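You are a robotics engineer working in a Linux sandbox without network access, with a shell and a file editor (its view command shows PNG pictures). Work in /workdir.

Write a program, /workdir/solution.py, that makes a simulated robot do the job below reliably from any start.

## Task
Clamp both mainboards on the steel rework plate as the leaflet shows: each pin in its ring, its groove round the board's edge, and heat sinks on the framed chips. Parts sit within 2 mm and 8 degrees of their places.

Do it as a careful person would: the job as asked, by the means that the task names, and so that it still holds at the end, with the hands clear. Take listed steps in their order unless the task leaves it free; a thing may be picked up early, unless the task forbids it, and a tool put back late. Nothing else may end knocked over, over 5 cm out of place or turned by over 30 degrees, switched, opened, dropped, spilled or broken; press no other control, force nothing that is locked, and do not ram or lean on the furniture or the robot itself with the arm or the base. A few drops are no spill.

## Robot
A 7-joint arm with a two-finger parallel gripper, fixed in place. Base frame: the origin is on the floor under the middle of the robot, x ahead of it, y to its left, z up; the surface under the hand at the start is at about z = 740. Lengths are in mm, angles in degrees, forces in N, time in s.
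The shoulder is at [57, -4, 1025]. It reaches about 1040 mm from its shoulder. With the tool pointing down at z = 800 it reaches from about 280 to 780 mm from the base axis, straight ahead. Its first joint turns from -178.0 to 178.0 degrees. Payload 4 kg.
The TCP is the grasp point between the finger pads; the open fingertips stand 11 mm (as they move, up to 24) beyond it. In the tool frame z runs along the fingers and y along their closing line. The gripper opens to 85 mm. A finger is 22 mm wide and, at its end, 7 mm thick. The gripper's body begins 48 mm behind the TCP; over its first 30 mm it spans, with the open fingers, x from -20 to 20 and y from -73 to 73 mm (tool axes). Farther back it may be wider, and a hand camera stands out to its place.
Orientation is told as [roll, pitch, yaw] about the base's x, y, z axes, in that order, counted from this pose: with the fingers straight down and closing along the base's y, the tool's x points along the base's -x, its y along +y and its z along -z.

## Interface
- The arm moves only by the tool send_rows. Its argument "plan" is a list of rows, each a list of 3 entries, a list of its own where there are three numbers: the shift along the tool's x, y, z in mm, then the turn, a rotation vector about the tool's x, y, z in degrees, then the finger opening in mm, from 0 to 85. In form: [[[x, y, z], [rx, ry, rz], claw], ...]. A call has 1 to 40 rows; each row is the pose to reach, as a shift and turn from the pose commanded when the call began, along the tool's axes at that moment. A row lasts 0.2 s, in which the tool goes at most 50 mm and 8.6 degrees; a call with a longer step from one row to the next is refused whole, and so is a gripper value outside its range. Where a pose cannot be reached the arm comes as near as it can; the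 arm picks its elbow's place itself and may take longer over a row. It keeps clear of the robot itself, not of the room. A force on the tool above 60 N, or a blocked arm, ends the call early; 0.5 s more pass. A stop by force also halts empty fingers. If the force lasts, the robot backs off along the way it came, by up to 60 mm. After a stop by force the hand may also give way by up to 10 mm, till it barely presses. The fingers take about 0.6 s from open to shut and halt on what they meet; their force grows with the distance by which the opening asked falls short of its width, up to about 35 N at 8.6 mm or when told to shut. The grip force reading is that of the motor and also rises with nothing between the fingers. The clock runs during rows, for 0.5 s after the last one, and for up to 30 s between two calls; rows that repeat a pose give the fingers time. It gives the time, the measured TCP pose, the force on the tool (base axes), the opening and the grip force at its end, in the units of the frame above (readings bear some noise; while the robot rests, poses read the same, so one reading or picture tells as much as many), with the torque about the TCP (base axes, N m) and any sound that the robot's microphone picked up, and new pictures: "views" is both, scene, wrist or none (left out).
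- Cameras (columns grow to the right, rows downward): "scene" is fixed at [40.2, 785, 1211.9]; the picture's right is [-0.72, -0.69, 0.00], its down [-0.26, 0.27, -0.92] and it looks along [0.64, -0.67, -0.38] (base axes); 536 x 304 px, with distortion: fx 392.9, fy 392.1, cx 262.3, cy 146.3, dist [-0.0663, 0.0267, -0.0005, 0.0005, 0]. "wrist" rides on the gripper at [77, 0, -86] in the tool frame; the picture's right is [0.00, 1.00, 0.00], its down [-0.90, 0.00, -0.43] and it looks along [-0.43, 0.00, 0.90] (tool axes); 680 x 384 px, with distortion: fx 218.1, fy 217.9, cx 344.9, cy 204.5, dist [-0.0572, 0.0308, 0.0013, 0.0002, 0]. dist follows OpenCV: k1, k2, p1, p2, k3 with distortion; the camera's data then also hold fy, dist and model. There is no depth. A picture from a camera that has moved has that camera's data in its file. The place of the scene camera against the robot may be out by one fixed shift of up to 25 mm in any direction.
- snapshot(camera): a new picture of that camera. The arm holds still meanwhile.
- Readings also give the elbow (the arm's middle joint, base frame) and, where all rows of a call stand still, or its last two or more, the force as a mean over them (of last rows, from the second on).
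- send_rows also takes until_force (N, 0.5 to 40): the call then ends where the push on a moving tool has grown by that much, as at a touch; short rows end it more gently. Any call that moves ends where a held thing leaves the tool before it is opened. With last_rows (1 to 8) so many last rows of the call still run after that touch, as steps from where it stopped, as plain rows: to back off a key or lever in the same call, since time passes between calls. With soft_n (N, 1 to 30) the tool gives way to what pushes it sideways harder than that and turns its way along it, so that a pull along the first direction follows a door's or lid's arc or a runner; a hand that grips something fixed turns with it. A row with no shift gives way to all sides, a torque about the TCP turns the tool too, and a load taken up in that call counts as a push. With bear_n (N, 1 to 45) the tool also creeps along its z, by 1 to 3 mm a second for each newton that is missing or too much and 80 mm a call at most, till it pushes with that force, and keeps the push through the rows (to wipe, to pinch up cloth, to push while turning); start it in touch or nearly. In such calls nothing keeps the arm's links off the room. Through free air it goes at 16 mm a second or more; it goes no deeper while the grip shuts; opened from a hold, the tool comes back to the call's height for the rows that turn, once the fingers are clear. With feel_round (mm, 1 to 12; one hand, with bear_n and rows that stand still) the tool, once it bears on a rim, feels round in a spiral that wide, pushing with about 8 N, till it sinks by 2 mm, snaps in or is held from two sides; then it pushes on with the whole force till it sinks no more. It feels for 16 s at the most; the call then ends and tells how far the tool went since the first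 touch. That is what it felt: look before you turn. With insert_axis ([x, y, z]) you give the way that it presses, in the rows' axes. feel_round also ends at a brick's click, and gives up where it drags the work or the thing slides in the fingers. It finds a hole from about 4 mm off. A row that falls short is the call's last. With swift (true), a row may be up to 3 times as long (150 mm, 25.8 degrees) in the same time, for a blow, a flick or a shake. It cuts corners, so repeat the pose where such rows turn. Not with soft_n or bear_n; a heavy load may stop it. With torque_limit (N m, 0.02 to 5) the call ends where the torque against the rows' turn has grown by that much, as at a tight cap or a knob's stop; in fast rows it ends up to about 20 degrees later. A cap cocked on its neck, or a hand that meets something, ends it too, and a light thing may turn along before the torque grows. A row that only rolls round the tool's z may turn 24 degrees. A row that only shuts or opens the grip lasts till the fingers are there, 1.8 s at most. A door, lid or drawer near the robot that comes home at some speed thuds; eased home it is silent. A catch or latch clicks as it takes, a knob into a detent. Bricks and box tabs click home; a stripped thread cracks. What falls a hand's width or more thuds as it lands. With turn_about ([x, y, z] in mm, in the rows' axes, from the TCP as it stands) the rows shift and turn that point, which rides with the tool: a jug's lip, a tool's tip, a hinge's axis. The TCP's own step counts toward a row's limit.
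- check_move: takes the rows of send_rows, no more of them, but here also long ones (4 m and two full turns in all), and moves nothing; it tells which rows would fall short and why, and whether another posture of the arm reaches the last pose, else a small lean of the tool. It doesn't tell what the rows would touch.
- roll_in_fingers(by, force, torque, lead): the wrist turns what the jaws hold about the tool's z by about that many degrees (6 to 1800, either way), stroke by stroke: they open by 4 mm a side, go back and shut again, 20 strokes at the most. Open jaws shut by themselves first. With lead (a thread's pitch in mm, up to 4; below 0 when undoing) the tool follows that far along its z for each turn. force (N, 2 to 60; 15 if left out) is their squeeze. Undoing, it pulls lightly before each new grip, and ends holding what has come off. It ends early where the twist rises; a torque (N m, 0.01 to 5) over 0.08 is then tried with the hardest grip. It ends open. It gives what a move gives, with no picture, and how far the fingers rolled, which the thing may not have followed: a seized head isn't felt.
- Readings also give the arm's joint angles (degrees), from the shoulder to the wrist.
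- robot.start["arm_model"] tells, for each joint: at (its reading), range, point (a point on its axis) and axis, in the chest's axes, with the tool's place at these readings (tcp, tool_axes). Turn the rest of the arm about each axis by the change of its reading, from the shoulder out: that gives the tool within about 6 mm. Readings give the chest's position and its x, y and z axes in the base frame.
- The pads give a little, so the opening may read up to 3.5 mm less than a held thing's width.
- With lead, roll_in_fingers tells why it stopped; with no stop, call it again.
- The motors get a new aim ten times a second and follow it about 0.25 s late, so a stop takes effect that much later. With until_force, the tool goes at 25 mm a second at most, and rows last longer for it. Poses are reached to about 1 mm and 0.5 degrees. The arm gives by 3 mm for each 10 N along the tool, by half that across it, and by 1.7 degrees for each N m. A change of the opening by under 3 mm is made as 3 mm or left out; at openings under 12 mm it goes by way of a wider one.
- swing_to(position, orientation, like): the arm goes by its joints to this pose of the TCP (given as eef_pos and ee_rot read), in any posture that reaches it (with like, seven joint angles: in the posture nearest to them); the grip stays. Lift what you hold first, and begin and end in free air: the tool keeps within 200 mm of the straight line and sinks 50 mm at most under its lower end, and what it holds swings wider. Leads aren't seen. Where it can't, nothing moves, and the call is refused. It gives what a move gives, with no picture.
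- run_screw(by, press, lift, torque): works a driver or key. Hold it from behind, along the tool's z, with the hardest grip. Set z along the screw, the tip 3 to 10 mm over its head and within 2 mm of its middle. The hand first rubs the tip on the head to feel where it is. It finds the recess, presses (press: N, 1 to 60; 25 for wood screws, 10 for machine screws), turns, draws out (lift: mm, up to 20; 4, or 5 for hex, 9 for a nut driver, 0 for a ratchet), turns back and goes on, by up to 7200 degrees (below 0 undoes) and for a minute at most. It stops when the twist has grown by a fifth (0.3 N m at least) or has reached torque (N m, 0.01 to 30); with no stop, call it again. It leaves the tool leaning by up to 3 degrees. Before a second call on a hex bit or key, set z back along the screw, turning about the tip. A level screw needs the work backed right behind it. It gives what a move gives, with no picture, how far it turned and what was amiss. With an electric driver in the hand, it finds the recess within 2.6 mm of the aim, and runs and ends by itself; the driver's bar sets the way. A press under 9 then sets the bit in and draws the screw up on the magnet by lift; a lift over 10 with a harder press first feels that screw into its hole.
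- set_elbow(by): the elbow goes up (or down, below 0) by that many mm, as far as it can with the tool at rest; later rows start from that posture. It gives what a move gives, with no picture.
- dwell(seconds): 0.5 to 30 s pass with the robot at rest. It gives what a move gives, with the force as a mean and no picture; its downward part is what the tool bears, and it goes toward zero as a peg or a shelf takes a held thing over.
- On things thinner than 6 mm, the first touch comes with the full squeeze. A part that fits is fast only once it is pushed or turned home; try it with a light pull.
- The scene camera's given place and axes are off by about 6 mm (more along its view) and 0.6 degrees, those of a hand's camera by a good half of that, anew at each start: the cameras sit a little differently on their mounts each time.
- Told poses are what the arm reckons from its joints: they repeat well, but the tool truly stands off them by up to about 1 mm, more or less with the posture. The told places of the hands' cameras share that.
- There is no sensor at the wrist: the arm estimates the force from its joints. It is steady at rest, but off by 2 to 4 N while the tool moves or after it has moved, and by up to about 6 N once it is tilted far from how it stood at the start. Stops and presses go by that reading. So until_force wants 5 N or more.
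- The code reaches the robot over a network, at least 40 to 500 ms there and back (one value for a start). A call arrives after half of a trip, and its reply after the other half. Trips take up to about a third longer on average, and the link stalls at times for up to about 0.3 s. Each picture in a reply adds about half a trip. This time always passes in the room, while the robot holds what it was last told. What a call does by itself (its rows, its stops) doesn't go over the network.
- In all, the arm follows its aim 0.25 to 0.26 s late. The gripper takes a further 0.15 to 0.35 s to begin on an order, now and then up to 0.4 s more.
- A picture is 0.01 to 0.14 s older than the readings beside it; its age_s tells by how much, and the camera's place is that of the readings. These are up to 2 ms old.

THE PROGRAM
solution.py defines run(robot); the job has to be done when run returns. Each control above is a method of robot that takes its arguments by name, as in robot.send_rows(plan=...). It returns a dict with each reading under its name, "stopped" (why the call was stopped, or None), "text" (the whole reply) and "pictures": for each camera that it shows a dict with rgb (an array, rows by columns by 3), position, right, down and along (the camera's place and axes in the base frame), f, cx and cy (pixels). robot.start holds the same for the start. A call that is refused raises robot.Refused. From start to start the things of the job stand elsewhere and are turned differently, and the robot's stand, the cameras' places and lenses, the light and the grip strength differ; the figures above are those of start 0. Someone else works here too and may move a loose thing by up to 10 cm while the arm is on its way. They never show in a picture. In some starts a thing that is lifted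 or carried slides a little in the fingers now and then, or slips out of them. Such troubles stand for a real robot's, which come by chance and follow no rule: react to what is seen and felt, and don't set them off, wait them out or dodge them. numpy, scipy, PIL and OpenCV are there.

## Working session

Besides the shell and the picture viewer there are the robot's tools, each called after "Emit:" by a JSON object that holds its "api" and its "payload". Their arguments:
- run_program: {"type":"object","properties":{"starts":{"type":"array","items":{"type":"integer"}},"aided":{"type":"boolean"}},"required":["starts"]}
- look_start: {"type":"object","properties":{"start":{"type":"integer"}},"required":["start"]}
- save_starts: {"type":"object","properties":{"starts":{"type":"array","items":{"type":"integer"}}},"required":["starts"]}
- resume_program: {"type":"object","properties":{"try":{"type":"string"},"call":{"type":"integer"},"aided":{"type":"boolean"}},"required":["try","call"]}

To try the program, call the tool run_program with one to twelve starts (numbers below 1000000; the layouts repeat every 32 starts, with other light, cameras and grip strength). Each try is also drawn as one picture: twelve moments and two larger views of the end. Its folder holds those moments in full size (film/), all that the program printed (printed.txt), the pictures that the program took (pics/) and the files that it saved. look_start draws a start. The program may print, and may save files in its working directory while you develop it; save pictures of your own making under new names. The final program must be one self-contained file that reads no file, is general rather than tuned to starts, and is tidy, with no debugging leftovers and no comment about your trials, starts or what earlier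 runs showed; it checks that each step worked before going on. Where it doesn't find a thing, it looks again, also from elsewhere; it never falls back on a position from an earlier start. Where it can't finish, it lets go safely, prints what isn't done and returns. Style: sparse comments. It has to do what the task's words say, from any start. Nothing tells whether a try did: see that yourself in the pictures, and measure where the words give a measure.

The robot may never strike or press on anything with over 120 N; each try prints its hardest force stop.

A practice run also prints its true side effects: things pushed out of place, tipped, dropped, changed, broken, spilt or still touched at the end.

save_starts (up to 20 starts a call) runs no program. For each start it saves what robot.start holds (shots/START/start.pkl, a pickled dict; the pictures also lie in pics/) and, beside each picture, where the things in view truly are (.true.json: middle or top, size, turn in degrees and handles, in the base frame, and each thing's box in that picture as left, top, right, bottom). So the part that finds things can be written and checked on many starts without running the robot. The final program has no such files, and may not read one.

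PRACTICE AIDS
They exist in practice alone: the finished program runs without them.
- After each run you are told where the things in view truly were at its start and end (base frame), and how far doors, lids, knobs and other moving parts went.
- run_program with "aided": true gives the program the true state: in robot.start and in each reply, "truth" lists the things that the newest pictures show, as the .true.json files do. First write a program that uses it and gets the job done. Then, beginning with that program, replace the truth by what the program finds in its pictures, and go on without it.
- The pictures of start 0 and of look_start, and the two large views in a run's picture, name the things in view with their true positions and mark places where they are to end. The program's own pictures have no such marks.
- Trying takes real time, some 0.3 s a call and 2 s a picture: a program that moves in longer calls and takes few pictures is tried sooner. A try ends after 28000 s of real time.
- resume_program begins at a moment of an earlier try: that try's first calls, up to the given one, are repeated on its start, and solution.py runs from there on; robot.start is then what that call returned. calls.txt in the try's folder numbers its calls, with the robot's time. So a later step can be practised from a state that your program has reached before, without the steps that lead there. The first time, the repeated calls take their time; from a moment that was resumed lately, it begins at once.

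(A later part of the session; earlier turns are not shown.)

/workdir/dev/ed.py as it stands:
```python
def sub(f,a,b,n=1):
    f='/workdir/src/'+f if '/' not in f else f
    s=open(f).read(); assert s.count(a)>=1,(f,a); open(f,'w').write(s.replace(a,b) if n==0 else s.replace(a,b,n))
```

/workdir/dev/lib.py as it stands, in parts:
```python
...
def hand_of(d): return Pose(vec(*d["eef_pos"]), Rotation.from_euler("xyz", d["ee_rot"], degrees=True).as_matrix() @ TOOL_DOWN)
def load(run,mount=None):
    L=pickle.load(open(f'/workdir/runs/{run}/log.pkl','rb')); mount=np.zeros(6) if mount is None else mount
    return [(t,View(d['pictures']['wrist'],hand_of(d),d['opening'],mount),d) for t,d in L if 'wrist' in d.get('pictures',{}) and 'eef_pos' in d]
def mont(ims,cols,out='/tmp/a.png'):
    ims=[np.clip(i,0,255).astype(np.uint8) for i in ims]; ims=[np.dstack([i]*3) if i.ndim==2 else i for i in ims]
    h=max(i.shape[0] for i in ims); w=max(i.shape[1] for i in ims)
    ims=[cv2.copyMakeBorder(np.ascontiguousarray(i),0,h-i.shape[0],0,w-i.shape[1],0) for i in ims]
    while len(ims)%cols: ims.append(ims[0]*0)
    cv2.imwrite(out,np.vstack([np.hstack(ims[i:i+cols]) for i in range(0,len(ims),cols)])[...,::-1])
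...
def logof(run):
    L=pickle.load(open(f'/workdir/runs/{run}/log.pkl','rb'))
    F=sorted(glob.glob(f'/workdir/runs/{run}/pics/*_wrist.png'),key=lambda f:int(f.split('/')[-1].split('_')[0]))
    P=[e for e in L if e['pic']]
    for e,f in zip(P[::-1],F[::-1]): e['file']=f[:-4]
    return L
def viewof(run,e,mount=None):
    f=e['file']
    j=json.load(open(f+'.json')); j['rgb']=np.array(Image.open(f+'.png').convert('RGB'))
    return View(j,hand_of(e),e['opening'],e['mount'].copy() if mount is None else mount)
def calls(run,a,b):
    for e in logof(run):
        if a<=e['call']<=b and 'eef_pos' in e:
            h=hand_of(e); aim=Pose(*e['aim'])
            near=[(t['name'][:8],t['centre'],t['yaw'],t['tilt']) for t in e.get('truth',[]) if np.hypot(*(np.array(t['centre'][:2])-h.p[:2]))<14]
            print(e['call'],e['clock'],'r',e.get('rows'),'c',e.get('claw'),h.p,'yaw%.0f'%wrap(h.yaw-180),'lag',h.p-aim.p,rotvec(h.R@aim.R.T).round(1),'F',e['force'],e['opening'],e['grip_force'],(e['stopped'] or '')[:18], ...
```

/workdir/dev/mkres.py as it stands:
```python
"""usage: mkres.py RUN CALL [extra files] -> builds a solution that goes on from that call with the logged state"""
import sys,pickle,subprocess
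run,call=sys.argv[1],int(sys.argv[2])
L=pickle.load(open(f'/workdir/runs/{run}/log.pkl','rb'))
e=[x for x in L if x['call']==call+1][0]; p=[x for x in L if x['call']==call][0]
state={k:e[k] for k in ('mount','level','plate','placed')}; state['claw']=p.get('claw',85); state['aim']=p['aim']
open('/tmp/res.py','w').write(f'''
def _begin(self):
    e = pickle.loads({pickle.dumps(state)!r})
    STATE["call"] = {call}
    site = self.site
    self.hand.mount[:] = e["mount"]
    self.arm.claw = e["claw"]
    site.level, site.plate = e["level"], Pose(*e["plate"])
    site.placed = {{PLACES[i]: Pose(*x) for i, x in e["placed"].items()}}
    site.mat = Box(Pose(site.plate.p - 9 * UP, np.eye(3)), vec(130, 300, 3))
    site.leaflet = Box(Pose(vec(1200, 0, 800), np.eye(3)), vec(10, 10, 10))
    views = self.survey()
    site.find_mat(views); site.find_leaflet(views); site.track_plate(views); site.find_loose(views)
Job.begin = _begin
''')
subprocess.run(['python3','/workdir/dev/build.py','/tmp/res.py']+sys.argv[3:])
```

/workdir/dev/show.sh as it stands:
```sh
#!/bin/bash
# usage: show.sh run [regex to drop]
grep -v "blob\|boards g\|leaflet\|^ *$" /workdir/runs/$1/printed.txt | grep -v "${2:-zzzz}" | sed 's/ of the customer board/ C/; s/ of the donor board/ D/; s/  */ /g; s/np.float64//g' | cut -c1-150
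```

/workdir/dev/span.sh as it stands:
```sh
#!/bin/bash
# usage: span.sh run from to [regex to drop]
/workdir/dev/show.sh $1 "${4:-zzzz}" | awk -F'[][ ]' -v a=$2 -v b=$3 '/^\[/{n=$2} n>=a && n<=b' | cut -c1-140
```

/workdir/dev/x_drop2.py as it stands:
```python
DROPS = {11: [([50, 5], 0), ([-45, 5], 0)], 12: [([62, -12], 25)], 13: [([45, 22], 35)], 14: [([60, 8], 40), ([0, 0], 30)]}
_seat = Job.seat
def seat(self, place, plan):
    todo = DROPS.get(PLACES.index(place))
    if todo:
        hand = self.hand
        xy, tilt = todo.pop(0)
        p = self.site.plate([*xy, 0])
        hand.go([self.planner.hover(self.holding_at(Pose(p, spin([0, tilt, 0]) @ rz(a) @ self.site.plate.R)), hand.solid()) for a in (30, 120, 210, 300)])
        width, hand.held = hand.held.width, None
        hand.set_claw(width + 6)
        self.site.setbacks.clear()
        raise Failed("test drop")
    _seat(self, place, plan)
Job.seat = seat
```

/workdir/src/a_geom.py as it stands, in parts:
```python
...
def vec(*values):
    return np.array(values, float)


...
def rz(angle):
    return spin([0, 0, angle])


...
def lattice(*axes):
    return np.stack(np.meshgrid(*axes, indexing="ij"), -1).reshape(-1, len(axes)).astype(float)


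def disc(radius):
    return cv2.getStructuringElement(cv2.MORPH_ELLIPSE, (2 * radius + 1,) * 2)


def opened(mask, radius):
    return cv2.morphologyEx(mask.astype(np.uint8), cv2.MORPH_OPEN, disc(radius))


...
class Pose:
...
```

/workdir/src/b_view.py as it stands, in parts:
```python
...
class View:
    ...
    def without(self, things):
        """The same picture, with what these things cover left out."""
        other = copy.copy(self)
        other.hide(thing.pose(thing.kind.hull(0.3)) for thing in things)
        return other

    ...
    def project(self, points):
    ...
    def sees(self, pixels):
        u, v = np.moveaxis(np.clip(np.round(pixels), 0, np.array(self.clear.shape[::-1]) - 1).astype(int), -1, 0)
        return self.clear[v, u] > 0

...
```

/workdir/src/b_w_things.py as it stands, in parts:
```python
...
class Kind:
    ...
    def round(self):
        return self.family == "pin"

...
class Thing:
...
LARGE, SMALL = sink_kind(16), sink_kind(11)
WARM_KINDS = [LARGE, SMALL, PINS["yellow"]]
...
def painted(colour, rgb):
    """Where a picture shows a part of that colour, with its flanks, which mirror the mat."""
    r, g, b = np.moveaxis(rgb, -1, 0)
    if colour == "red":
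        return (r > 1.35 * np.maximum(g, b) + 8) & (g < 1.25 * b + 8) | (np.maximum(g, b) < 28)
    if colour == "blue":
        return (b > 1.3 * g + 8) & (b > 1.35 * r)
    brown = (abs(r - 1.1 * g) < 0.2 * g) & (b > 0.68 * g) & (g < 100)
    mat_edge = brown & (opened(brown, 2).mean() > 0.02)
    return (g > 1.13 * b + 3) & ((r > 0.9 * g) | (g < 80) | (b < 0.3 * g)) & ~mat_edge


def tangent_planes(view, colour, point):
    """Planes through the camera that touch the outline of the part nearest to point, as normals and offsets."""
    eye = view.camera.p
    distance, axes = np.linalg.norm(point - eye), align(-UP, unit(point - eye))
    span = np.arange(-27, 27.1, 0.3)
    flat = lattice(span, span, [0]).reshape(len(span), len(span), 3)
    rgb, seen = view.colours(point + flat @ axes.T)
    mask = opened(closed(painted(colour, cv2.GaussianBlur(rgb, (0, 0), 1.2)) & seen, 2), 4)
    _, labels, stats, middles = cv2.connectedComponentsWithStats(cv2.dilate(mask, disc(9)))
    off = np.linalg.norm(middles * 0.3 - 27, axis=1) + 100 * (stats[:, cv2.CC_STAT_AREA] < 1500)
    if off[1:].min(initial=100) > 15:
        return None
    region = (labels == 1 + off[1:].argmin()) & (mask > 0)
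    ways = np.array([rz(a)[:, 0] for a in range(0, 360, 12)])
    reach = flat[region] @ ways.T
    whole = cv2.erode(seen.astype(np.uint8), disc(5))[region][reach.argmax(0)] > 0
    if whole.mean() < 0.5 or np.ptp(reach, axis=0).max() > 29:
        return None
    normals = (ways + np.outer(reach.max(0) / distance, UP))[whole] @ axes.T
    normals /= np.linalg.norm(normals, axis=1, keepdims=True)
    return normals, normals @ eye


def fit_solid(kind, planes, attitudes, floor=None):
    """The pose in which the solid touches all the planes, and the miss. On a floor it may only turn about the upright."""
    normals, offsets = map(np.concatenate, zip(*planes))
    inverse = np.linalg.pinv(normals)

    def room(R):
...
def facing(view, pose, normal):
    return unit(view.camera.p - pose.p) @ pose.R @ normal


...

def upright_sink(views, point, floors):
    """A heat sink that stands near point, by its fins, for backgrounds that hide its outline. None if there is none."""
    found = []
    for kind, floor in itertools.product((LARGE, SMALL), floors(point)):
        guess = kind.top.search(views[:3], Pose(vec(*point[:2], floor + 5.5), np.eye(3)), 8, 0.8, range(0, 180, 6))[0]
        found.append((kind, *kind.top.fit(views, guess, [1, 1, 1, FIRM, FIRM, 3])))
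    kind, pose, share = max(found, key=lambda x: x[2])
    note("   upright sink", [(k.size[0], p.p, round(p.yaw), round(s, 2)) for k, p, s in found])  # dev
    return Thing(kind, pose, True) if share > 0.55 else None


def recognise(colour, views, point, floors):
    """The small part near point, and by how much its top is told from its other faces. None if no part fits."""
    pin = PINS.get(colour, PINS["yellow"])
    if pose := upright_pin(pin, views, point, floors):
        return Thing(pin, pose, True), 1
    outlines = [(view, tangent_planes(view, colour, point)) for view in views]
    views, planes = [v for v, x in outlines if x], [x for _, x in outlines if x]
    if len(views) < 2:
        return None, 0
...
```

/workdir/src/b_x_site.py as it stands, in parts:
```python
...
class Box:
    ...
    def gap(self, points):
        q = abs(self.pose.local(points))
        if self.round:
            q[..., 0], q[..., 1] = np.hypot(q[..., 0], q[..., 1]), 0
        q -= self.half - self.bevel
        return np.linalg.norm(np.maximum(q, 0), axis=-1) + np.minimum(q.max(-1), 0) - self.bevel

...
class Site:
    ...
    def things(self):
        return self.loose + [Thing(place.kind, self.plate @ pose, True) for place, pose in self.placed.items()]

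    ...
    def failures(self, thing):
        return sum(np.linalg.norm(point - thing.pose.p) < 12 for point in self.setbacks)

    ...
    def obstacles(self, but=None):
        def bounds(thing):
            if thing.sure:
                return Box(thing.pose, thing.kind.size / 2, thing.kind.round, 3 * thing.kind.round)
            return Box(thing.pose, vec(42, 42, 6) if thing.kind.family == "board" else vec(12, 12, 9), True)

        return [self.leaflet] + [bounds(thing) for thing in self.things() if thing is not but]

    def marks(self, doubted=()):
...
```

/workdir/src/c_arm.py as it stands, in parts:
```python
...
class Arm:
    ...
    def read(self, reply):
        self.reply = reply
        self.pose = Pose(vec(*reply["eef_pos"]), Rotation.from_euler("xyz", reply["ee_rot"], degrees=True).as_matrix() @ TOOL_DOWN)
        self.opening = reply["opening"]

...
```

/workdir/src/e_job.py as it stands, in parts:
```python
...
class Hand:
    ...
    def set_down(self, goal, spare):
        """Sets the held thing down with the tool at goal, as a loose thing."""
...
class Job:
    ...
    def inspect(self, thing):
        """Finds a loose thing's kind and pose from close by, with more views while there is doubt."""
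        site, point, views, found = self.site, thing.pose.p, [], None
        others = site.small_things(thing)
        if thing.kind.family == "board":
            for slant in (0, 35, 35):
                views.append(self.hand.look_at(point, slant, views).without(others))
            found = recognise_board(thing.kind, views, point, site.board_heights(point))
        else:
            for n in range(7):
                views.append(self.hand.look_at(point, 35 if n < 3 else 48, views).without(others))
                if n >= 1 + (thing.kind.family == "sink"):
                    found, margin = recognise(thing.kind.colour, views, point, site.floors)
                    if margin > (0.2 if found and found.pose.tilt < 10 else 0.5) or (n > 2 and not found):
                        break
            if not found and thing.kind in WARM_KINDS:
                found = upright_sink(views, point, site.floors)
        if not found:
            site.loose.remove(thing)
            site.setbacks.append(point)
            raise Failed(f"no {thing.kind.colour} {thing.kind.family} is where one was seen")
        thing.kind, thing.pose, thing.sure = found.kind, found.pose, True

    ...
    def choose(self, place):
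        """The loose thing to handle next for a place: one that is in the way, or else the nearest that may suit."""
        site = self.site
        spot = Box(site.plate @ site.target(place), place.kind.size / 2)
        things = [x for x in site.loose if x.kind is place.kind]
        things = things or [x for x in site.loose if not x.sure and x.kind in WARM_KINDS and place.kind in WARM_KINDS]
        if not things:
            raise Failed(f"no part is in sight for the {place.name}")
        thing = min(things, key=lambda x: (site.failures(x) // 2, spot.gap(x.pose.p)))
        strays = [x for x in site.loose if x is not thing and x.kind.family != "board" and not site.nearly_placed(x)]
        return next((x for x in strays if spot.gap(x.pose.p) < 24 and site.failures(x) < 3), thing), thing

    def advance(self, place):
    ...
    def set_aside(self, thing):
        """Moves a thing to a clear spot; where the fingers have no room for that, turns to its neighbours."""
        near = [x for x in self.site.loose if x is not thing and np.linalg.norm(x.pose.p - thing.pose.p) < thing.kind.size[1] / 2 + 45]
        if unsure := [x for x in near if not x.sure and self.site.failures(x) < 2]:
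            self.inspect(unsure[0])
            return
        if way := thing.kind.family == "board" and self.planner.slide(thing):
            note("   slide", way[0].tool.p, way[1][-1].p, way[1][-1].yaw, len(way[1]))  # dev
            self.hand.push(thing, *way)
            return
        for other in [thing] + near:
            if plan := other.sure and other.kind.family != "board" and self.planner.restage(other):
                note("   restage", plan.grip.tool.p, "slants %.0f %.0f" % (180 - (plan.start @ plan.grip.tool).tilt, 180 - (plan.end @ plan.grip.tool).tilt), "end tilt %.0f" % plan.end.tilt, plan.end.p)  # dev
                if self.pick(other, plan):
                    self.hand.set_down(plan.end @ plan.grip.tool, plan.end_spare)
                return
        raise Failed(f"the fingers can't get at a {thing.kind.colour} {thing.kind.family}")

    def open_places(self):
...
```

View /tmp/a.png

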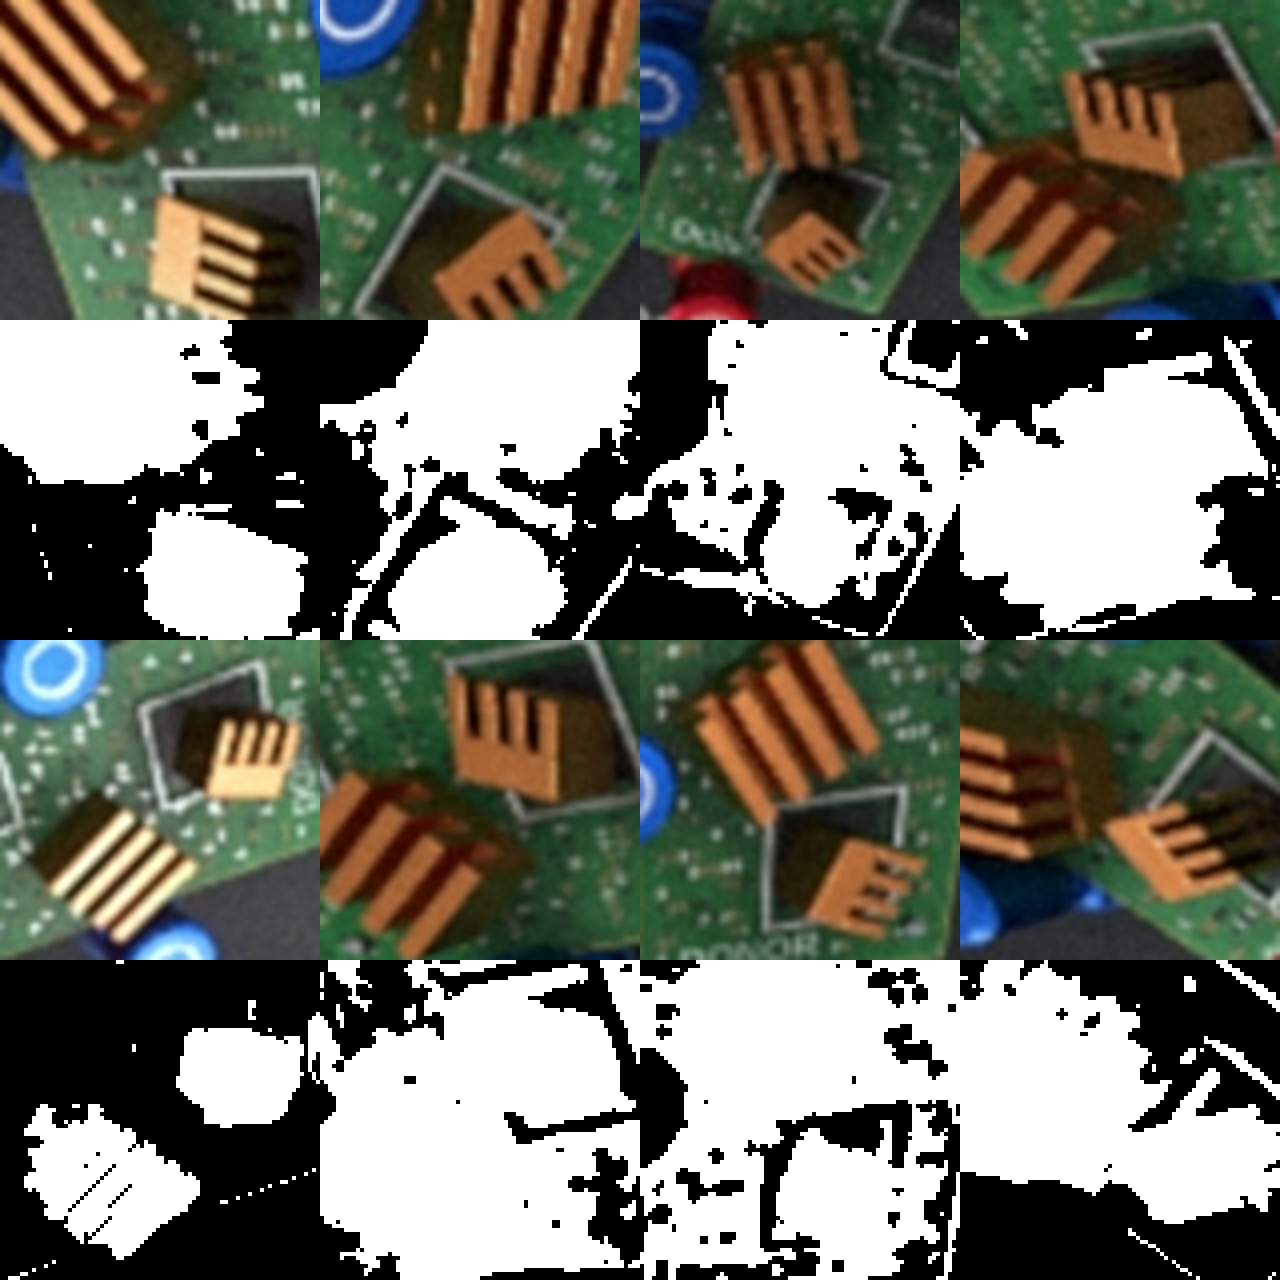

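```bash
cd /workdir && cat > /tmp/v.py <<'E'
exec(open('dev/lib.py').read())
def stats(name,rgb):
    r,g,b=rgb.T; q=[2,10,50,90,98]
    print(name,len(r),'g',np.percentile(g,q).round(),'r/g',np.percentile(r/g,q),'b/g',np.percentile(b/g,q))
def flanks(v,kind,pose):
    out=[]
    for a in range(0,360,90):
        n=rz(a)[:,0]
        if facing(v,pose,n)>0.25:
            w=kind.size[0]/2
            pts=lattice([w],np.linspace(-w+1.5,w-1.5,10),np.linspace(-4.3,-1,5))@rz(a).T
            px=v.project(pose(pts)); 
            im=cv2.GaussianBlur(v.rgb*v.gain,(0,0),0.7)
            out.append(cv2.remap(im,px[None].astype(np.float32),None,1)[0][v.sees(px)])
    return np.vstack(out) if out else np.zeros((0,3))
run='032_start27'; L=logof(run)
V=lambda cs:[viewof(run,e) for e in L if e['pic'] and e['call'] in cs]
on=Pose(vec(580.8,67.6,763.3),rz(121))
stats('flank on board',np.vstack([flanks(v,LARGE,on) for v in V(range(273,319))]))
e=[e for e in L if e['call']==338][0]; t=[t for t in e['truth'] if 'large' in t['name'] and t['centre'][1]<-50][0]
stats('flank on mat',np.vstack([flanks(v,LARGE,Pose(vec(582.2,-66.4,751.4),rz(t['yaw']))) for v in V(range(336,339))]))
for v in V(range(336,339)): stats('  ',flanks(v,LARGE,Pose(vec(582.2,-66.4,751.4),rz(t['yaw']))))
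B=[]
for v in V([273,274,275,276,278,279,280,281]):
    w=v.without([Thing(LARGE,on),Thing(SMALL,Pose(vec(559.2,56.4,763),rz(156)))])
    pts=lattice(np.arange(550,605,.7),np.arange(45,78,.7),[757.2]); px=w.project(pts)
    im=cv2.GaussianBlur(v.rgb*v.gain,(0,0),0.7)
    c=cv2.remap(im,px[None].astype(np.float32),None,1)[0][w.sees(px)]; c=c[c[:,1]>1.13*c[:,2]+3]; stats('  board',c)
E
python3 /tmp/v.py; cat dev/t_outline.py | head -60
```

```text
flank on board 2345 g [24. 29. 41. 57. 77.] r/g [0.64 0.81 1.06 1.41 1.61] b/g [0.2  0.26 0.42 0.68 1.36]
flank on mat 200 g [32. 37. 43. 52. 58.] r/g [0.05 0.12 0.29 0.55 0.94] b/g [0.55 0.58 0.69 0.86 0.92]
   50 g [41. 43. 46. 55. 58.] r/g [0.27 0.29 0.36 0.44 0.51] b/g [0.56 0.58 0.64 0.8  0.85]
   50 g [38. 38. 41. 44. 46.] r/g [0.05 0.09 0.16 0.24 0.49] b/g [0.56 0.57 0.62 0.76 0.77]
   100 g [32. 34. 43. 52. 58.] r/g [0.07 0.1  0.29 0.67 1.03] b/g [0.53 0.58 0.79 0.89 0.92]
  board 1399 g [ 57.  69.  99. 132. 148.] r/g [0.5  0.54 0.7  0.83 0.89] b/g [0.61 0.63 0.73 0.82 0.85]
  board 1642 g [ 52.  64.  86. 105. 120.] r/g [0.38 0.42 0.57 0.81 0.88] b/g [0.53 0.56 0.64 0.79 0.83]
  board 1888 g [34. 42. 67. 84. 93.] r/g [0.41 0.46 0.64 0.8  0.94] b/g [0.53 0.57 0.66 0.79 0.84]
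  board 1363 g [ 44.  59.  91. 109. 117.] r/g [0.42 0.45 0.63 0.82 1.11] b/g [0.55 0.57 0.64 0.78 0.84]
  board 1423 g [ 73.  86. 106. 124. 141.] r/g [0.66 0.69 0.76 0.85 0.88] b/g [0.7  0.73 0.78 0.84 0.86]
  board 1494 g [ 42.  51.  74.  94. 108.] r/g [0.41 0.46 0.6  0.79 0.9 ] b/g [0.54 0.57 0.65 0.78 0.83]
  board 1666 g [ 46.  56.  73.  91. 111.] r/g [0.49 0.52 0.64 0.81 0.85] b/g [0.58 0.61 0.68 0.81 0.85]
  board 1490 g [ 51.  62.  91. 121. 133.] r/g [0.42 0.45 0.6  0.81 0.9 ] b/g [0.55 0.57 0.66 0.8  0.84]
"""For every close view of a loose warm part with known pose (by the program's later result): how far the tangent planes miss."""
exec(open('dev/lib.py').read())
import re
VERB=False
tot=[]
for run in sys.argv[1:]:
    L={e['call']:e for e in logof(run)}; txt=open(f'runs/{run}/printed.txt').read()
    groups=re.findall(r'\[(\d+) \d+\]\s+recognise (copper|yellow) (\S+) \[(.*?)\] up \[(.*?)\].*views (\d)',txt)
    for call,col,size,p,up,n in groups:
        call=int(call); P=vec(*p.split()); views=[]
        for c in range(call,call-int(n),-1):
            if L[c]['pic']: views.append(viewof(run,L[c]))
        lv=L[call]['level']
        planes=[x for x in (tangent_planes(v,col,P) for v in views) if x]
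        if len(planes)<2: print(run,call,'few'); continue
        kind,pose,miss=min(((k,*fit_solid(k,planes,ATTITUDES)) for k in WARM_KINDS),key=lambda x:x[2])
        tot.append((run,call,kind.size[0],len(planes),round(miss,2),pose.p))
pickle.dump(tot,open('/tmp/o.pkl','wb')); print(len(tot),np.mean([t[4] for t in tot]),max(t[4] for t in tot),sum(t[3] for t in tot))
```

```bash
cd /workdir && python3 dev/t_outline.py 025_start10 025_start20 025_start28 024_start27 2>&1 | tail -5; cat > /tmp/e.py <<'E'
exec(open('dev/ed.py').read())
s=open('src/b_w_things.py').read()
a=s.index('def upright_sink'); b=s.index('def recognise(colour')
open('src/b_w_things.py','w').write(s[:a]+s[b:])
sub('e_job.py','''            if not found and thing.kind in WARM_KINDS:
                found = upright_sink(views, point, site.floors)
''','')
sub('e_job.py','''else 0.5) or (n > 2 and not found):''','''else 0.5) or (n > 2 + site.failures(thing) and not found):''')
sub('b_w_things.py','''    mat_edge = brown & (opened(brown, 2).mean() > 0.02)
    return (g > 1.13 * b + 3) & ((r > 0.9 * g) | (g < 80) | (b < 0.3 * g)) & ~mat_edge
''','''    mat_edge = brown & (opened(brown, 2).mean() > 0.02)
    green = (abs(r - 0.63 * g) < 0.26 * g) & (abs(b - 0.67 * g) < 0.19 * g)
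    board = green & ((green & (g > 55)).mean() > 0.08)
    return (g > 1.13 * b + 3) & ((r > 0.9 * g) | (g < 80) | (b < 0.3 * g)) & ~mat_edge & ~board
''')
sub('e_job.py','''        return next((x for x in strays if spot.gap(x.pose.p) < 24 and site.failures(x) < 3), thing), thing
''','''        return min([x for x in strays if spot.gap(x.pose.p) < 24] + [thing], key=lambda x: site.failures(x) // 3), thing
''')
sub('e_job.py','''                    self.hand.set_down(plan.end @ plan.grip.tool, plan.end_spare)
                return
''','''                    self.hand.set_down(plan.end @ plan.grip.tool, plan.end_spare)
                    self.site.setbacks += [plan.end.p] * bool(plan.start.tilt < 10)
                return
''')
sub('b_x_site.py','''        return [self.leaflet] + [bounds(thing) for thing in self.things() if thing is not but]
''','''        return [self.leaflet] + [bounds(x) for x in self.things() if x is not but and (x.sure or self.failures(x) < 3)]
''')
E
python3 /tmp/e.py; python3 dev/t_outline.py 025_start10 025_start20 025_start28 024_start27 2>&1 | tail -5
cat > /tmp/v.py <<'E'
exec(open('dev/lib.py').read())
run='032_start27'
L=logof(run)
V=lambda cs:[viewof(run,e) for e in L if e['pic'] and e['call'] in cs]
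for cs,P in (((273,274,275,276),(560.6,62,766)),((278,279,280,281),(559.2,56.2,763)),((286,287,288,289),(578.5,69,766)),((307,308,309,310),(562,63,766)),((315,316,317,318),(581.7,70,766))):
    r=recognise('copper',V(cs),vec(*P),lambda p:{757.9}); print(cs,[tangent_planes(v,'copper',vec(*P)) is not None for v in V(cs)], r[0] and r[0].pose.p)
V=V((273,274,275,276,278,279,280,281))
P=vec(570,62,762)
ms=[]
for v in V:
    u=np.round(v.project(P)).astype(int)
    im=np.pad(cv2.GaussianBlur(v.rgb*v.gain,(0,0),0.7),((40,40),(40,40),(0,0)))[u[1]:u[1]+80,u[0]:u[0]+80]
    ms.append(cv2.resize((painted('copper',im)*255).astype(np.uint8),None,fx=3,fy=3,interpolation=0))
mont(ms,4)
run='031_start28'; L=logof(run)
r=recognise('copper',[viewof(run,e) for e in L if e['pic'] and e['call'] in (240,241,242,243)],vec(698,196,754),lambda p:{746})
E
python3 /tmp/v.py | grep -v "upright y"
```

```text
43 0.23093023255813952 0.39 145
43 0.23093023255813952 0.39 145
(273, 274, 275, 276) [False, True, False, False] None
(278, 279, 280, 281) [True, False, False, False] None
(286, 287, 288, 289) [True, False, False, False] None
(307, 308, 309, 310) [False, False, True, False] None
(315, 316, 317, 318) [True, False, False, False] None
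   recognise copper 16.0 [695.45 198.93 751.5 ] up [0. 0. 1.] miss 0.66/0.80 margin 5.12 views 4
```

View /tmp/a.png

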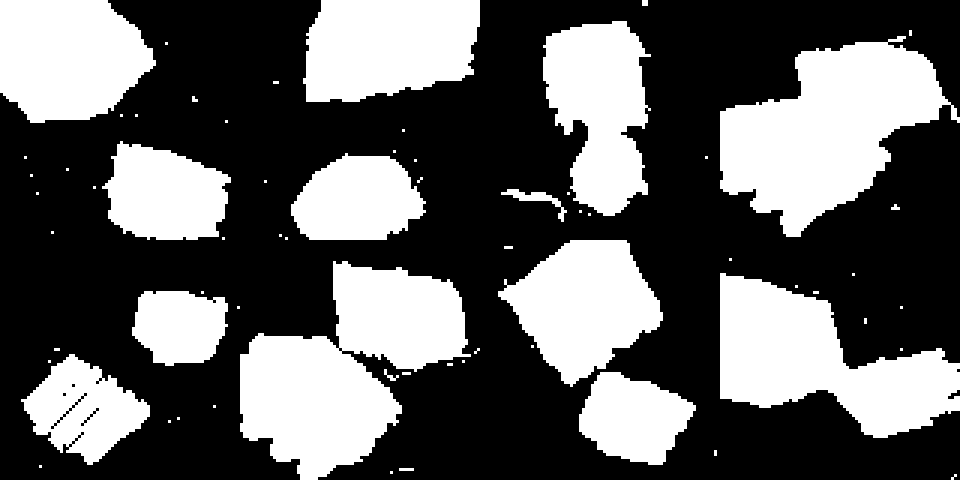

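```bash
cd /workdir && cat > /tmp/e.py <<'E'
exec(open('dev/ed.py').read())
sub('b_w_things.py','''    _, labels, stats, middles = cv2.connectedComponentsWithStats(cv2.dilate(mask, disc(9)))
    off = np.linalg.norm(middles * 0.3 - 27, axis=1) + 100 * (stats[:, cv2.CC_STAT_AREA] < 1500)
    if off[1:].min(initial=100) > 15:
        return None
    region = (labels == 1 + off[1:].argmin()) & (mask > 0)
    ways = np.array([rz(a)[:, 0] for a in range(0, 360, 12)])
    reach = flat[region] @ ways.T
    whole = cv2.erode(seen.astype(np.uint8), disc(5))[region][reach.argmax(0)] > 0
    if whole.mean() < 0.5 or np.ptp(reach, axis=0).max() > 29:
        return None
''','''    ways = np.array([rz(a)[:, 0] for a in range(0, 360, 12)])
    for patches, least, grown in ((cv2.dilate(mask, disc(9)), 1500, 0), (opened(mask, 12), 900, 5)):  # joined up, or else split
        _, labels, stats, middles = cv2.connectedComponentsWithStats(patches)
        off = np.linalg.norm(middles * 0.3 - 27, axis=1) + 100 * (stats[:, cv2.CC_STAT_AREA] < least)
        if off[1:].min(initial=100) < 15:
            region = cv2.dilate(np.uint8(labels == 1 + off[1:].argmin()), disc(grown)) & mask > 0
            reach = flat[region] @ ways.T
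            if np.ptp(reach, axis=0).max() < 29:
                break
    else:
        return None
    whole = cv2.erode(seen.astype(np.uint8), disc(5))[region][reach.argmax(0)] > 0
    if whole.mean() < 0.5:
        return None
''')
E
python3 /tmp/e.py; python3 dev/t_outline.py 025_start10 025_start20 025_start28 024_start27 2>&1 | tail -5; python3 /tmp/v.py | grep -v "upright y"; python3 dev/mkres.py 016_start27 198 dev/x_drop2.py
```

```text
43 0.23093023255813952 0.39 145
   recognise copper 11.0 [559.15  56.43 763.4 ] up [-0.38 -0.92 -0.  ] miss 0.25/0.34 margin 0.44 views 2
(273, 274, 275, 276) [True, True, False, False] [559.15  56.43 763.4 ]
   recognise copper 11.0 [559.37  56.97 763.4 ] up [-0.35 -0.94  0.  ] miss 0.36/0.43 margin 0.59 views 3
(278, 279, 280, 281) [True, True, True, False] [559.37  56.97 763.4 ]
   recognise copper 16.0 [580.41  67.22 763.4 ] up [0. 0. 1.] miss 0.29/0.37 margin 2.40 views 2
(286, 287, 288, 289) [True, True, False, False] [580.41  67.22 763.4 ]
   recognise copper 11.0 [559.39  56.56 763.4 ] up [-0.36 -0.93 -0.  ] miss 0.44/0.47 margin 1.03 views 4
(307, 308, 309, 310) [True, True, True, True] [559.39  56.56 763.4 ]
   recognise copper 16.0 [580.71  67.05 763.4 ] up [-0.  0.  1.] miss 0.34/0.44 margin 2.40 views 2
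(315, 316, 317, 318) [True, True, False, False] [580.71  67.05 763.4 ]
   recognise copper 16.0 [695.45 198.93 751.5 ] up [0. 0. 1.] miss 0.66/0.80 margin 5.12 views 4
1782 lines
```

Emit:
{"api": "resume_program", "payload": {"try": "016_start27", "call": 198, "aided": true}}

```text
start 27: the program ran to its end; ended at 1173 s after 358 calls; force stops 0; side effects: none; picture: runs/033_start27/film.png
truly, at the start (base frame, mm): customer mainboard middle [665.0, 285.0, 756.0], turned -90.0 degrees; donor mainboard middle [665.0, 380.0, 756.0], turned -90.0 degrees; steel rework plate middle [575.0, 115.0, 753.0], turned -90.0 degrees; red clamp pin middle [715.0, 47.0, 754.0], turned 3.0 degrees; red clamp pin middle [687.0, 95.0, 754.0], turned -136.0 degrees; blue clamp pin middle [429.0, 86.0, 748.0], turned 28.0 degrees; blue clamp pin middle [717.0, -162.0, 754.0], turned 99.0 degrees; yellow clamp pin middle [658.0, -140.0, 754.0], turned -81.0 degrees; red clamp pin middle [482.0, 39.0, 754.0], turned -171.0 degrees; red clamp pin middle [643.0, -20.0, 754.0], turned 111.0 degrees; blue clamp pin middle [698.0, 169.0, 754.0], turned -179.0 degrees; blue clamp pin middle [532.0, -220.0, 754.0], turned 29.0 degrees; large heat sink middle [579.0, 303.0, 751.0], turned -52.0 degrees; small heat sink middle [479.0, 102.0, 751.0], turned 10.0 degrees; large heat sink middle [716.0, 461.0, 749.0], turned -84.0 degrees; small heat sink middle [407.0, 161.0, 745.0], turned 31.0 degrees
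truly, at the end (base frame, mm): customer mainboard middle [575.0, 169.0, 758.0], turned -90.0 degrees; donor mainboard middle [575.0, 57.0, 758.0], turned -90.0 degrees; steel rework plate middle [575.0, 113.0, 753.0], turned -90.0 degrees; red clamp pin middle [536.0, 62.0, 760.0], turned 3.0 degrees; red clamp pin middle [615.0, 174.0, 760.0], turned -76.0 degrees; blue clamp pin middle [560.0, 141.0, 760.0], turned 27.0 degrees; blue clamp pin middle [581.0, 30.0, 760.0], turned -157.0 degrees; yellow clamp pin middle [591.0, 141.0, 760.0], turned -66.0 degrees; red clamp pin middle [536.0, 164.0, 760.0], turned -172.0 degrees; red clamp pin middle [614.0, 52.0, 760.0], turned 111.0 degrees; blue clamp pin middle [577.0, 196.0, 760.0], turned -179.0 degrees; blue clamp pin middle [575.0, 85.0, 760.0], turned 60.0 degrees; large heat sink middle [559.0, 53.0, 763.0], turned -90.0 degrees; small heat sink middle [596.0, 49.0, 763.0], turned -90.0 degrees; large heat sink middle [590.0, 175.0, 763.0], turned 90.0 degrees; small heat sink middle [555.0, 161.0, 763.0], turned -90.0 degrees
```

```bash
cd /workdir && dev/show.sh 033_start27 "feel\|gauge\|plate moved\|held share\|audit\|in sight\|upright yellow\|short\|gripped\|plan \|True$" | cut -c1-130 | head -70
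```

```text
[202 406] == large heat sink C copper 16.0 [579.51 303.56 753.87] False
[205 413] recognise copper 16.0 [580. 302.93 751.37] up [-0. 0. 1.] miss 0.18/0.23 margin 3.72 views 3
Looking again: test drop.
[215 437] == large heat sink C copper 16.0 [717.24 458.8 747.87] False
[218 446] recognise copper 16.0 [717.54 460.81 747.92] up [-0.05 0.56 0.82] miss 0.28/0.90 margin 1.20 views 3
[218 446] restage [18.08 0. 11.06] slants 40 50 end tilt 25 [538. 308. 754.24]
[229 474] == large heat sink C copper 16.0 [538.54 307.14 752.98] False
[232 480] recognise copper 16.0 [540.35 304.23 751.37] up [ 0. -0. 1.] miss 0.14/0.17 margin 3.87 views 3
Looking again: test drop.
[242 504] == large heat sink C copper 11.0 [582.12 160.05 766.27] False
[245 511] recognise copper 16.0 [582.59 160.33 763.77] up [0. 0. 1.] miss 0.32/0.41 margin 3.62 views 3
[260 541] == small heat sink C copper 11.0 [479.75 103.5 753.87] False
[263 546] recognise copper 11.0 [479.75 102.13 751.37] up [ 0. -0. 1.] miss 0.17/0.23 margin 1.80 views 3
Looking again: test drop.
[273 570] == small heat sink C copper 11.0 [562.53 59.72 766.27] False
[276 577] recognise copper 11.0 [561.33 54.18 763.77] up [-0.82 -0.57 0. ] miss 0.31/0.35 margin 0.58 views 3
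[279 582] recognise copper 16.0 [582.3 66.03 763.77] up [ 0. -0. 1.] miss 0.23/0.26 margin 3.73 views 3
[279 582] restage [ -0. -20.79 12.3 ] slants 45 20 end tilt 25 [568. -67. 753.18]
[290 612] == small heat sink C copper 11.0 [411.26 164.12 747.87] False
[293 620] recognise copper 11.0 [407.76 161.13 745.37] up [ 0. -0. 1.] miss 0.24/0.33 margin 1.75 views 3
Looking again: the arm was stopped on its way.
[312 664] == large heat sink D copper 11.0 [580.9 69.31 766.27] False
[315 671] recognise copper 16.0 [582.44 66.19 763.77] up [-0. 0. 1.] miss 0.37/0.38 margin 3.61 views 3
Looking again: the arm was stopped on its way.
[320 683] == large heat sink D copper 11.0 [583.71 69.51 766.27] False
[323 690] recognise copper 16.0 [582.34 65.92 763.77] up [0. 0. 1.] miss 0.35/0.35 margin 3.56 views 3
Looking again: the arm was stopped on its way.
[328 702] == large heat sink D copper 16.0 [584.35 69.84 766.27] False
[331 709] recognise copper 16.0 [582.39 65.88 763.77] up [0. 0. 1.] miss 0.39/0.41 margin 3.46 views 3
Looking again: the arm was stopped on its way.
[336 721] == large heat sink D copper 11.0 [569.75 -65.25 753.87] False
[339 728] recognise copper 11.0 [569.81 -66.09 751.37] up [0. 0. 1.] miss 0.15/0.20 margin 1.81 views 3
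[339 728] == large heat sink D copper 11.0 [583.3 68.82 766.27] False
[342 733] recognise copper 16.0 [582.44 65.94 763.77] up [-0. -0. 1.] miss 0.35/0.37 margin 3.60 views 3
Looking again: the arm was stopped on its way.
[347 744] == large heat sink D copper 16.0 [584.1 69.74 766.27] False
[350 750] recognise copper 16.0 [582.24 66.21 763.77] up [0. 0. 1.] miss 0.38/0.38 margin 3.30 views 3
Looking again: the arm has no clear way.
[365 779] == large heat sink D copper 11.0 [569.91 -64.76 753.87] False
[368 786] recognise copper 11.0 [569.67 -66.05 751.37] up [-0. 0. 1.] miss 0.19/0.20 margin 1.89 views 3
[368 786] == large heat sink D copper 11.0 [582.52 69.34 766.27] False
[371 791] recognise copper 16.0 [583.56 66.35 763.77] up [-0. -0. 1.] miss 0.35/0.37 margin 3.62 views 3
[388 824] AMISS red pin D
[406 855] AMISS red pin D
Looking again: the arm has no clear way.
[436 910] == small heat sink D copper 11.0 [571.04 -64.36 753.87] False
[439 917] recognise copper 11.0 [570.85 -64.84 751.37] up [ 0. -0. 1.] miss 0.21/0.21 margin 1.82 views 3
Looking again: the arm was stopped on its way.
[455 953] == small heat sink D copper 11.0 [571.09 -64.24 753.87] False
[458 960] recognise copper 11.0 [570.96 -65.27 751.37] up [0. 0. 1.] miss 0.23/0.24 margin 1.83 views 3
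Looking again: the arm was stopped on its way.
[474 996] == small heat sink D copper 11.0 [571.04 -64.36 753.87] False
[477 1003] recognise copper 11.0 [570.37 -64.93 751.37] up [-0. 0. 1.] miss 0.26/0.28 margin 1.86 views 3
Looking again: the arm was stopped on its way.
[493 1039] == small heat sink D copper 11.0 [569.69 -64.62 753.87] False
[496 1045] recognise copper 11.0 [569.05 -65.29 751.37] up [-0. 0. 1.] miss 0.19/0.20 margin 1.72 views 3
Looking again: the arm was stopped on its way.
[512 1081] == small heat sink D copper 11.0 [569.24 -64.22 753.87] False
[515 1088] recognise copper 11.0 [569.14 -64.59 751.37] up [-0. -0. 1.] miss 0.22/0.23 margin 1.88 views 3
Looking again: the arm was stopped on its way.
[531 1124] == small heat sink D copper 11.0 [570.57 -65.9 753.87] False
[534 1130] recognise copper 11.0 [570.76 -66.16 751.37] up [-0. -0. 1.] miss 0.19/0.20 margin 1.81 views 3
Both boards are clamped and all heat sinks are in place.
[556 1173] END
```

```bash
cd /workdir && dev/span.sh 033_start27 300 320 "held share\|plate moved" | cut -c1-220 | head -40; cat > /tmp/v.py <<'E'
exec(open('dev/lib.py').read())
calls('033_start27',305,309); calls('033_start27',315,317)
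for e in logof('033_start27'):
    if e['call'] in (308,316,450,451): print(e['call'],e['text'][:900])
E
python3 /tmp/v.py | cut -c1-700
```

```text
[301 640] feel -0.23 -0.23 [-2.0, -1.5, 5.5]
[302 641] gauge in hand [-0.15 -0.01 0.04] error [ 1.12 -0.03 1.69] [-9.92 -9.93 -0.24]
[302 641] short [2.73 1.63 0. ]
[303 643] gauge in hand [ 0.3 0.02 -0.14] error [-1.16 2.03 1.77] [-9.92 -9.93 -0.23]
[303 643] short [ 0.44 -0.43 0. ]
[307 651] audit customer board [-0.81 0.39 0.05] [-0.05 -0.25 -0.13] share 0.89
[307 651] audit yellow pin C [ 0.81 -0.28 -0.45] [0. 0. 0.01] share 0.50
[307 651] audit blue pin C [0.45 0.27 0.04] [ 0. 0. -0.07] share 1.00
[307 651] audit blue pin C [0.77 0. 0. ] [ 0. 0. -0.15] share 0.98
[307 651] audit red pin C [0.86 0.06 0.15] [ 0. -0. 0.11] share 1.00
[307 651] audit red pin C [ 0.86 -0.12 0.07] [0. 0. 0.14] share 1.00
[307 651] audit large heat sink C [0.28 0.96 0.05] [-0.28 -0.67 0.09] share 0.79
[307 651] audit small heat sink C [-0.33 1.11 0.04] [-0.39 -0.39 -0.79] share 0.94
[307 651] == large heat sink D copper 16.0 [582.3 66.03 763.77] True
[307 651] plan [ 3. 0. 25.82] yaw 118 12 8
Looking again: the arm was stopped on its way.
[312 664] == large heat sink D copper 11.0 [580.9 69.31 766.27] False
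[315 671] upright yellow [578.97 62.23 766.12] dz -0.15 share 0.28 coloured 0.57
[315 671] recognise copper 16.0 [582.44 66.19 763.77] up [-0. 0. 1.] miss 0.37/0.38 margin 3.61 views 3
[315 671] == large heat sink D copper 16.0 [582.44 66.19 763.77] True
[315 671] plan [ 3. 0. 25.82] yaw 119 12 8
Looking again: the arm was stopped on its way.
[320 683] == large heat sink D copper 11.0 [583.71 69.51 766.27] False
305 645.6 r 3 c 19.0 [564.8 166.  807.9] yaw91 lag [0.41 0.4  0.16] [-0.   0.  -0.2] F [-2.8, 0.2, -1.1] 19.2 0.2  
306 649.4 r 16 c 85.0 [541.4  94.2 807.5] yaw-180 lag [-0.02 -0.29 -0.37] [-0.1 -0.2  0.2] F [-0.3, 1.2, -0.3] 85.1 0.0  []
307 651.1 r 5 c 85.0 [541.6 224.7 807.3] yaw-180 lag [ 0.28  0.21 -0.57] [-0.1 -0.   0. ] F [0.2, -0.3, -0.4] 85.1 0.0  []
308 654.5 r 18 c 28.0 [564.  136.2 805.4] yaw-116 lag [-19.72  72.81   1.2 ] [  0.1   0.1 -53.9] F [-2.1, -0.4, 0.6] 28.1 0.1  [('blue cla', [560.0, 143.0, 760.0], 28.0, 0)]
309 657.3 r 11 c 85.0 [413.1 293.8 960.1] yaw179 lag [1.31 1.73 0.23] [ 0.2 -0.2 -0.7] F [-0.3, 0.7, -0.5] 85.1 0.0  []
315 670.7 r 5 c 85.0 [589.6  72.5 790.7] yaw-158 lag [ 0.08 -0.38 -0.07] [-0.1 -0.  -0.2] F [-1.8, 0.8, -0.5] 85.1 0.1  [('large he', [582.0, 66.0, 764.0], -62.0, 0)]
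316 673.2 r 16 c 28.0 [586.   70.3 803.4] yaw-124 lag [ 2.11  6.74 -0.8 ] [  0.   -0.  -63.1] F [-2.3, -1.0, 0.5] 28.1 0.0  [('large he', [582.0, 66.0, 764.0], -62.0, 0)]
317 675.8 r 10 c 85.0 [466.6 280.1 959.4] yaw180 lag [ 0.53  1.06 -0.47] [-0.2 -0.4 -0.2] F [-2.1, -0.7, -1.3] 85.1 0.1  []
308 clock: 654.5
eef_pos: [564.0, 136.2, 805.4]
ee_rot: [-0.1, 0.1, -115.6]
force: [-2.1, -0.4, 0.6]
moment: [0.14, -0.29, 0.19]
opening: 28.1
grip_force: 0.1
joint angles: [-18.1, 91.6, -106.6, 87.4, -87.7, -106.5, 175.5]
elbow: [456.1, -143.0, 1018.9]
out of reach, approached as far as the arm can: row 10 (row 10: joint 7 at its end (1 is at the shoulder); short by 13.0 mm and 10.0 degrees)
joints allow a turn about the tool's z of: [350.0, 0.0]
chest position: [0.1, -0.1, 1024.8]
chest axes: [[1.0, 0.0, 0.0], [0.0, 1.0, 0.0], [0.0, 0.0, 1.0]]
316 clock: 673.2
eef_pos: [586.0, 70.3, 803.4]
ee_rot: [0.0, 0.0, -124.3]
force: [-2.3, -1.0, 0.5]
moment: [0.27, -0.55, 0.14]
opening: 28.1
grip_force: 0.0
joint angles: [-24.8, 91.9, -106.8, 85.7, -86.7, -106.6, 175.6]
elbow: [436.1, -188.9, 1017.0]
out of reach, approached as far as the arm can: row 6 (row 6: joint 7 at its end (1 is at the shoulder); short by 1.0 mm and 4.0 degrees)
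joints allow a turn about the tool's z of: [350.0, 0.0]
chest position: [0.1, -0.1, 1024.8]
chest axes: [[1.0, 0.0, 0.0], [0.0, 1.0, 0.0], [0.0, 0.0, 1.0]]
450 clock: 941.7
eef_pos: [573.6, -66.5, 778.4]
ee_rot: [0.1, -0.3, 148.7]
force: [-1.2, -0.2, 0.7]
mean force: [-1.12, -0.15, 0.68]
moment: [-0.08, -0.21, 0.21]
opening: 19.2
grip_force: 0.1
joint angles: [-43.0, 81.9, -88.2, 88.9, -98.4, -88.5, 103.0]
elbow: [356.0, -292.0, 1090.8]
joints allow a turn about the tool's z of: [320.0, -70.0]
chest position: [0.1, -0.1, 1024.8]
chest axes: [[1.0, 0.0, 0.0], [0.0, 1.0, 0.0], [0.0, 0.0, 1.0]]
451 clock: 943.3
eef_pos: [573.6, -66.1, 804.0]
ee_rot: [0.1, -0.3, 148.7]
force: [0.3, -0.1, -1.3]
moment: [0.02, 0.11, -0.05]
opening: 19.2
grip_force: 0.1
joint angles: [-42.9, 79.4, -89.4, 88.1, -100.9, -89.9, 103.6]
elbow: [354.0, -290.1, 1108.9]
joints allow a turn about the tool's z of: [320.0, -70.0]
chest position: [0.1, -0.1, 1024.8]
chest axes: [[1.0, 0.0, 0.0], [0.0, 1.0, 0.0], [0.0, 0.0, 1.0]]
```

```bash
cd /workdir && cat > /tmp/v.py <<'E'
exec(open('dev/lib.py').read())
for run in ('033_start27','032_start27','025_start10','025_start20','025_start28','025_start29','031_start28'):
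    L=[e for e in logof(run) if 'joint angles' in e]
    Q=np.array([e['joint angles'] for e in L])
    print(run,len(L),'q3 range',np.percentile(Q[3:,2],[0,5,50,95,100]).round(),'q6 min',Q[3:,5].min(),'q5',abs(Q[3:,4]).max(),'q7',abs(Q[3:,6]).max())
L=[e for e in logof('033_start27') if 'joint angles' in e]
prev=None
for e in L:
    q=np.array(e['joint angles'])
    if e['call']<296 and (prev is None or abs(q[2]-prev[2])>8 or q[5]*prev[5]<0 or e['call']>276):
        h=hand_of(e); print(e['call'],q.round(),h.p.round(),'tilt %.0f'%(180-h.tilt),e.get('rows'))
    prev=q
E
python3 /tmp/v.py | cut -c1-200; python3 - <<'E'
import pickle
d=pickle.load(open('/workdir/shots/0/start.pkl','rb')); print(d['arm_model']['range'])
E
```

```text
033_start27 358 q3 range [-109. -102.  -84.   14.   16.] q6 min -116.0 q5 131.8 q7 175.6
032_start27 516 q3 range [-61. -32.   1.  21.  33.] q6 min 17.3 q5 34.4 q7 99.6
025_start10 376 q3 range [-60. -48. -20.  19.  33.] q6 min 25.8 q5 60.5 q7 139.0
025_start20 376 q3 range [-46. -24.   0.  28.  47.] q6 min 18.9 q5 52.2 q7 148.4
025_start28 331 q3 range [-46. -34.   2.  25.  32.] q6 min 16.7 q5 53.2 q7 108.7
025_start29 331 q3 range [-42. -10.  -2.  20.  24.] q6 min 16.6 q5 38.2 q7 110.8
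031_start28 298 q3 range [-30. -22.   4.  11.  18.] q6 min 17.3 q5 32.2 q7 103.3
199 [ 38.  26.  -1.  89.   0.  65. -39.] [425. 295. 961.] tilt 0 8
203 [ 14.  50. -11.  80.  10.  51.  18.] [585. 196. 791.] tilt 0 10
206 [ 36.  53.  13.  70. -12.  59. -74.] [579. 303. 805.] tilt 0 20
212 [ 40.  27.  -1.  87.   1.  66. -42.] [419. 317. 960.] tilt 0 10
218 [ 40.  70.   4.  32.  -4.  78. -78.] [607. 441. 790.] tilt 0 14
219 [ 13.  84. -52.  22.  13.  67.  75.] [717. 452. 804.] tilt 41 31
223 [-24.  75. -62.  88.  13.  39.  84.] [540. 296. 806.] tilt 50 8
230 [ 16.  43. -27.  98.  26.  45.  44.] [457. 260. 804.] tilt 0 9
232 [ 20.  65. -33.  52.  32.  70.  91.] [620. 342. 791.] tilt 0 10
237 [ 25.  46.  14.  84. -13.  51. -67.] [582. 161. 810.] tilt 0 23
239 [ 34.  26.  -1.  90.   0.  65. -35.] [443. 266. 960.] tilt 0 10
246 [ 26.  47.  16.  84. -16.  51. -64.] [582. 160. 805.] tilt 0 19
259 [ 11.  40.  -0.  96.   0.  44. -11.] [542.  94. 808.] tilt 0 16
264 [ 12.  36.  -2. 107.   2.  37.  -6.] [483. 102. 804.] tilt 0 9
268 [ 11.  63.  15.  51. -13.  92. -58.] [589.  58. 811.] tilt 25 15
270 [ 39.  31.   1.  80.  -0.  69. -38.] [461. 320. 961.] tilt 0 13
277 [ 11.  38.  -5. 106.   5.  36.   4.] [489. 108. 791.] tilt 0 5
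278 [  2.  38.   2. 106.  -2.  36.  -6.] [502.   7. 791.] tilt 0 6
279 [  9.  47.   3.  86.  -3.  47. -12.] [593.  68. 790.] tilt 0 5
280 [-57.  72. -70. 129. -45. -33. -67.] [551.  47. 803.] tilt 45 29
281 [-57.  76. -68. 129. -41. -34. -67.] [551.  48. 785.] tilt 45 6
282 [-57.  76. -68. 129. -41. -34. -67.] [551.  48. 785.] tilt 45 2
283 [-58.  72. -70. 129. -46. -32. -67.] [552.  47. 806.] tilt 45 4
284 [ -20.   60.  -48.   77. -125.  -81.   22.] [575. -55. 807.] tilt 20 16
285 [ -19.   62.  -47.   78. -123.  -79.   21.] [575. -56. 780.] tilt 20 7
286 [ -19.   63.  -47.   78. -123.  -78.   20.] [575. -56. 773.] tilt 20 20
287 [ -19.   63.  -47.   78. -123.  -78.   20.] [575. -56. 773.] tilt 20 3
288 [ -19.   63.  -47.   78. -123.  -78.   20.] [575. -56. 773.] tilt 20 1
289 [ -19.   63.  -47.   78. -123.  -78.   20.] [575. -56. 773.] tilt 20 2
290 [ -20.   60.  -48.   77. -125.  -81.   22.] [576. -56. 806.] tilt 20 6
291 [  -8.   59.  -63.   96. -122.  -64.   28.] [496. 211. 803.] tilt 0 10
292 [  -8.   49.  -63.  128. -115.  -48.   -0.] [323. 184. 791.] tilt 0 6
293 [  -9.   65.  -80.  124. -107.  -68.  110.] [330. 206. 791.] tilt 0 18
294 [ -20.   65.  -80.  115. -109.  -72.  122.] [411. 162. 804.] tilt 0 6
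295 [ -18.   68.  -77.  116. -105.  -69.  119.] [410. 163. 772.] tilt 0 10
[[-175.0, 175.0], [-126.0, 126.0], [-175.0, 175.0], [2.0, 145.0], [-175.0, 175.0], [-117.0, 117.0], [-175.0, 175.0]]
```

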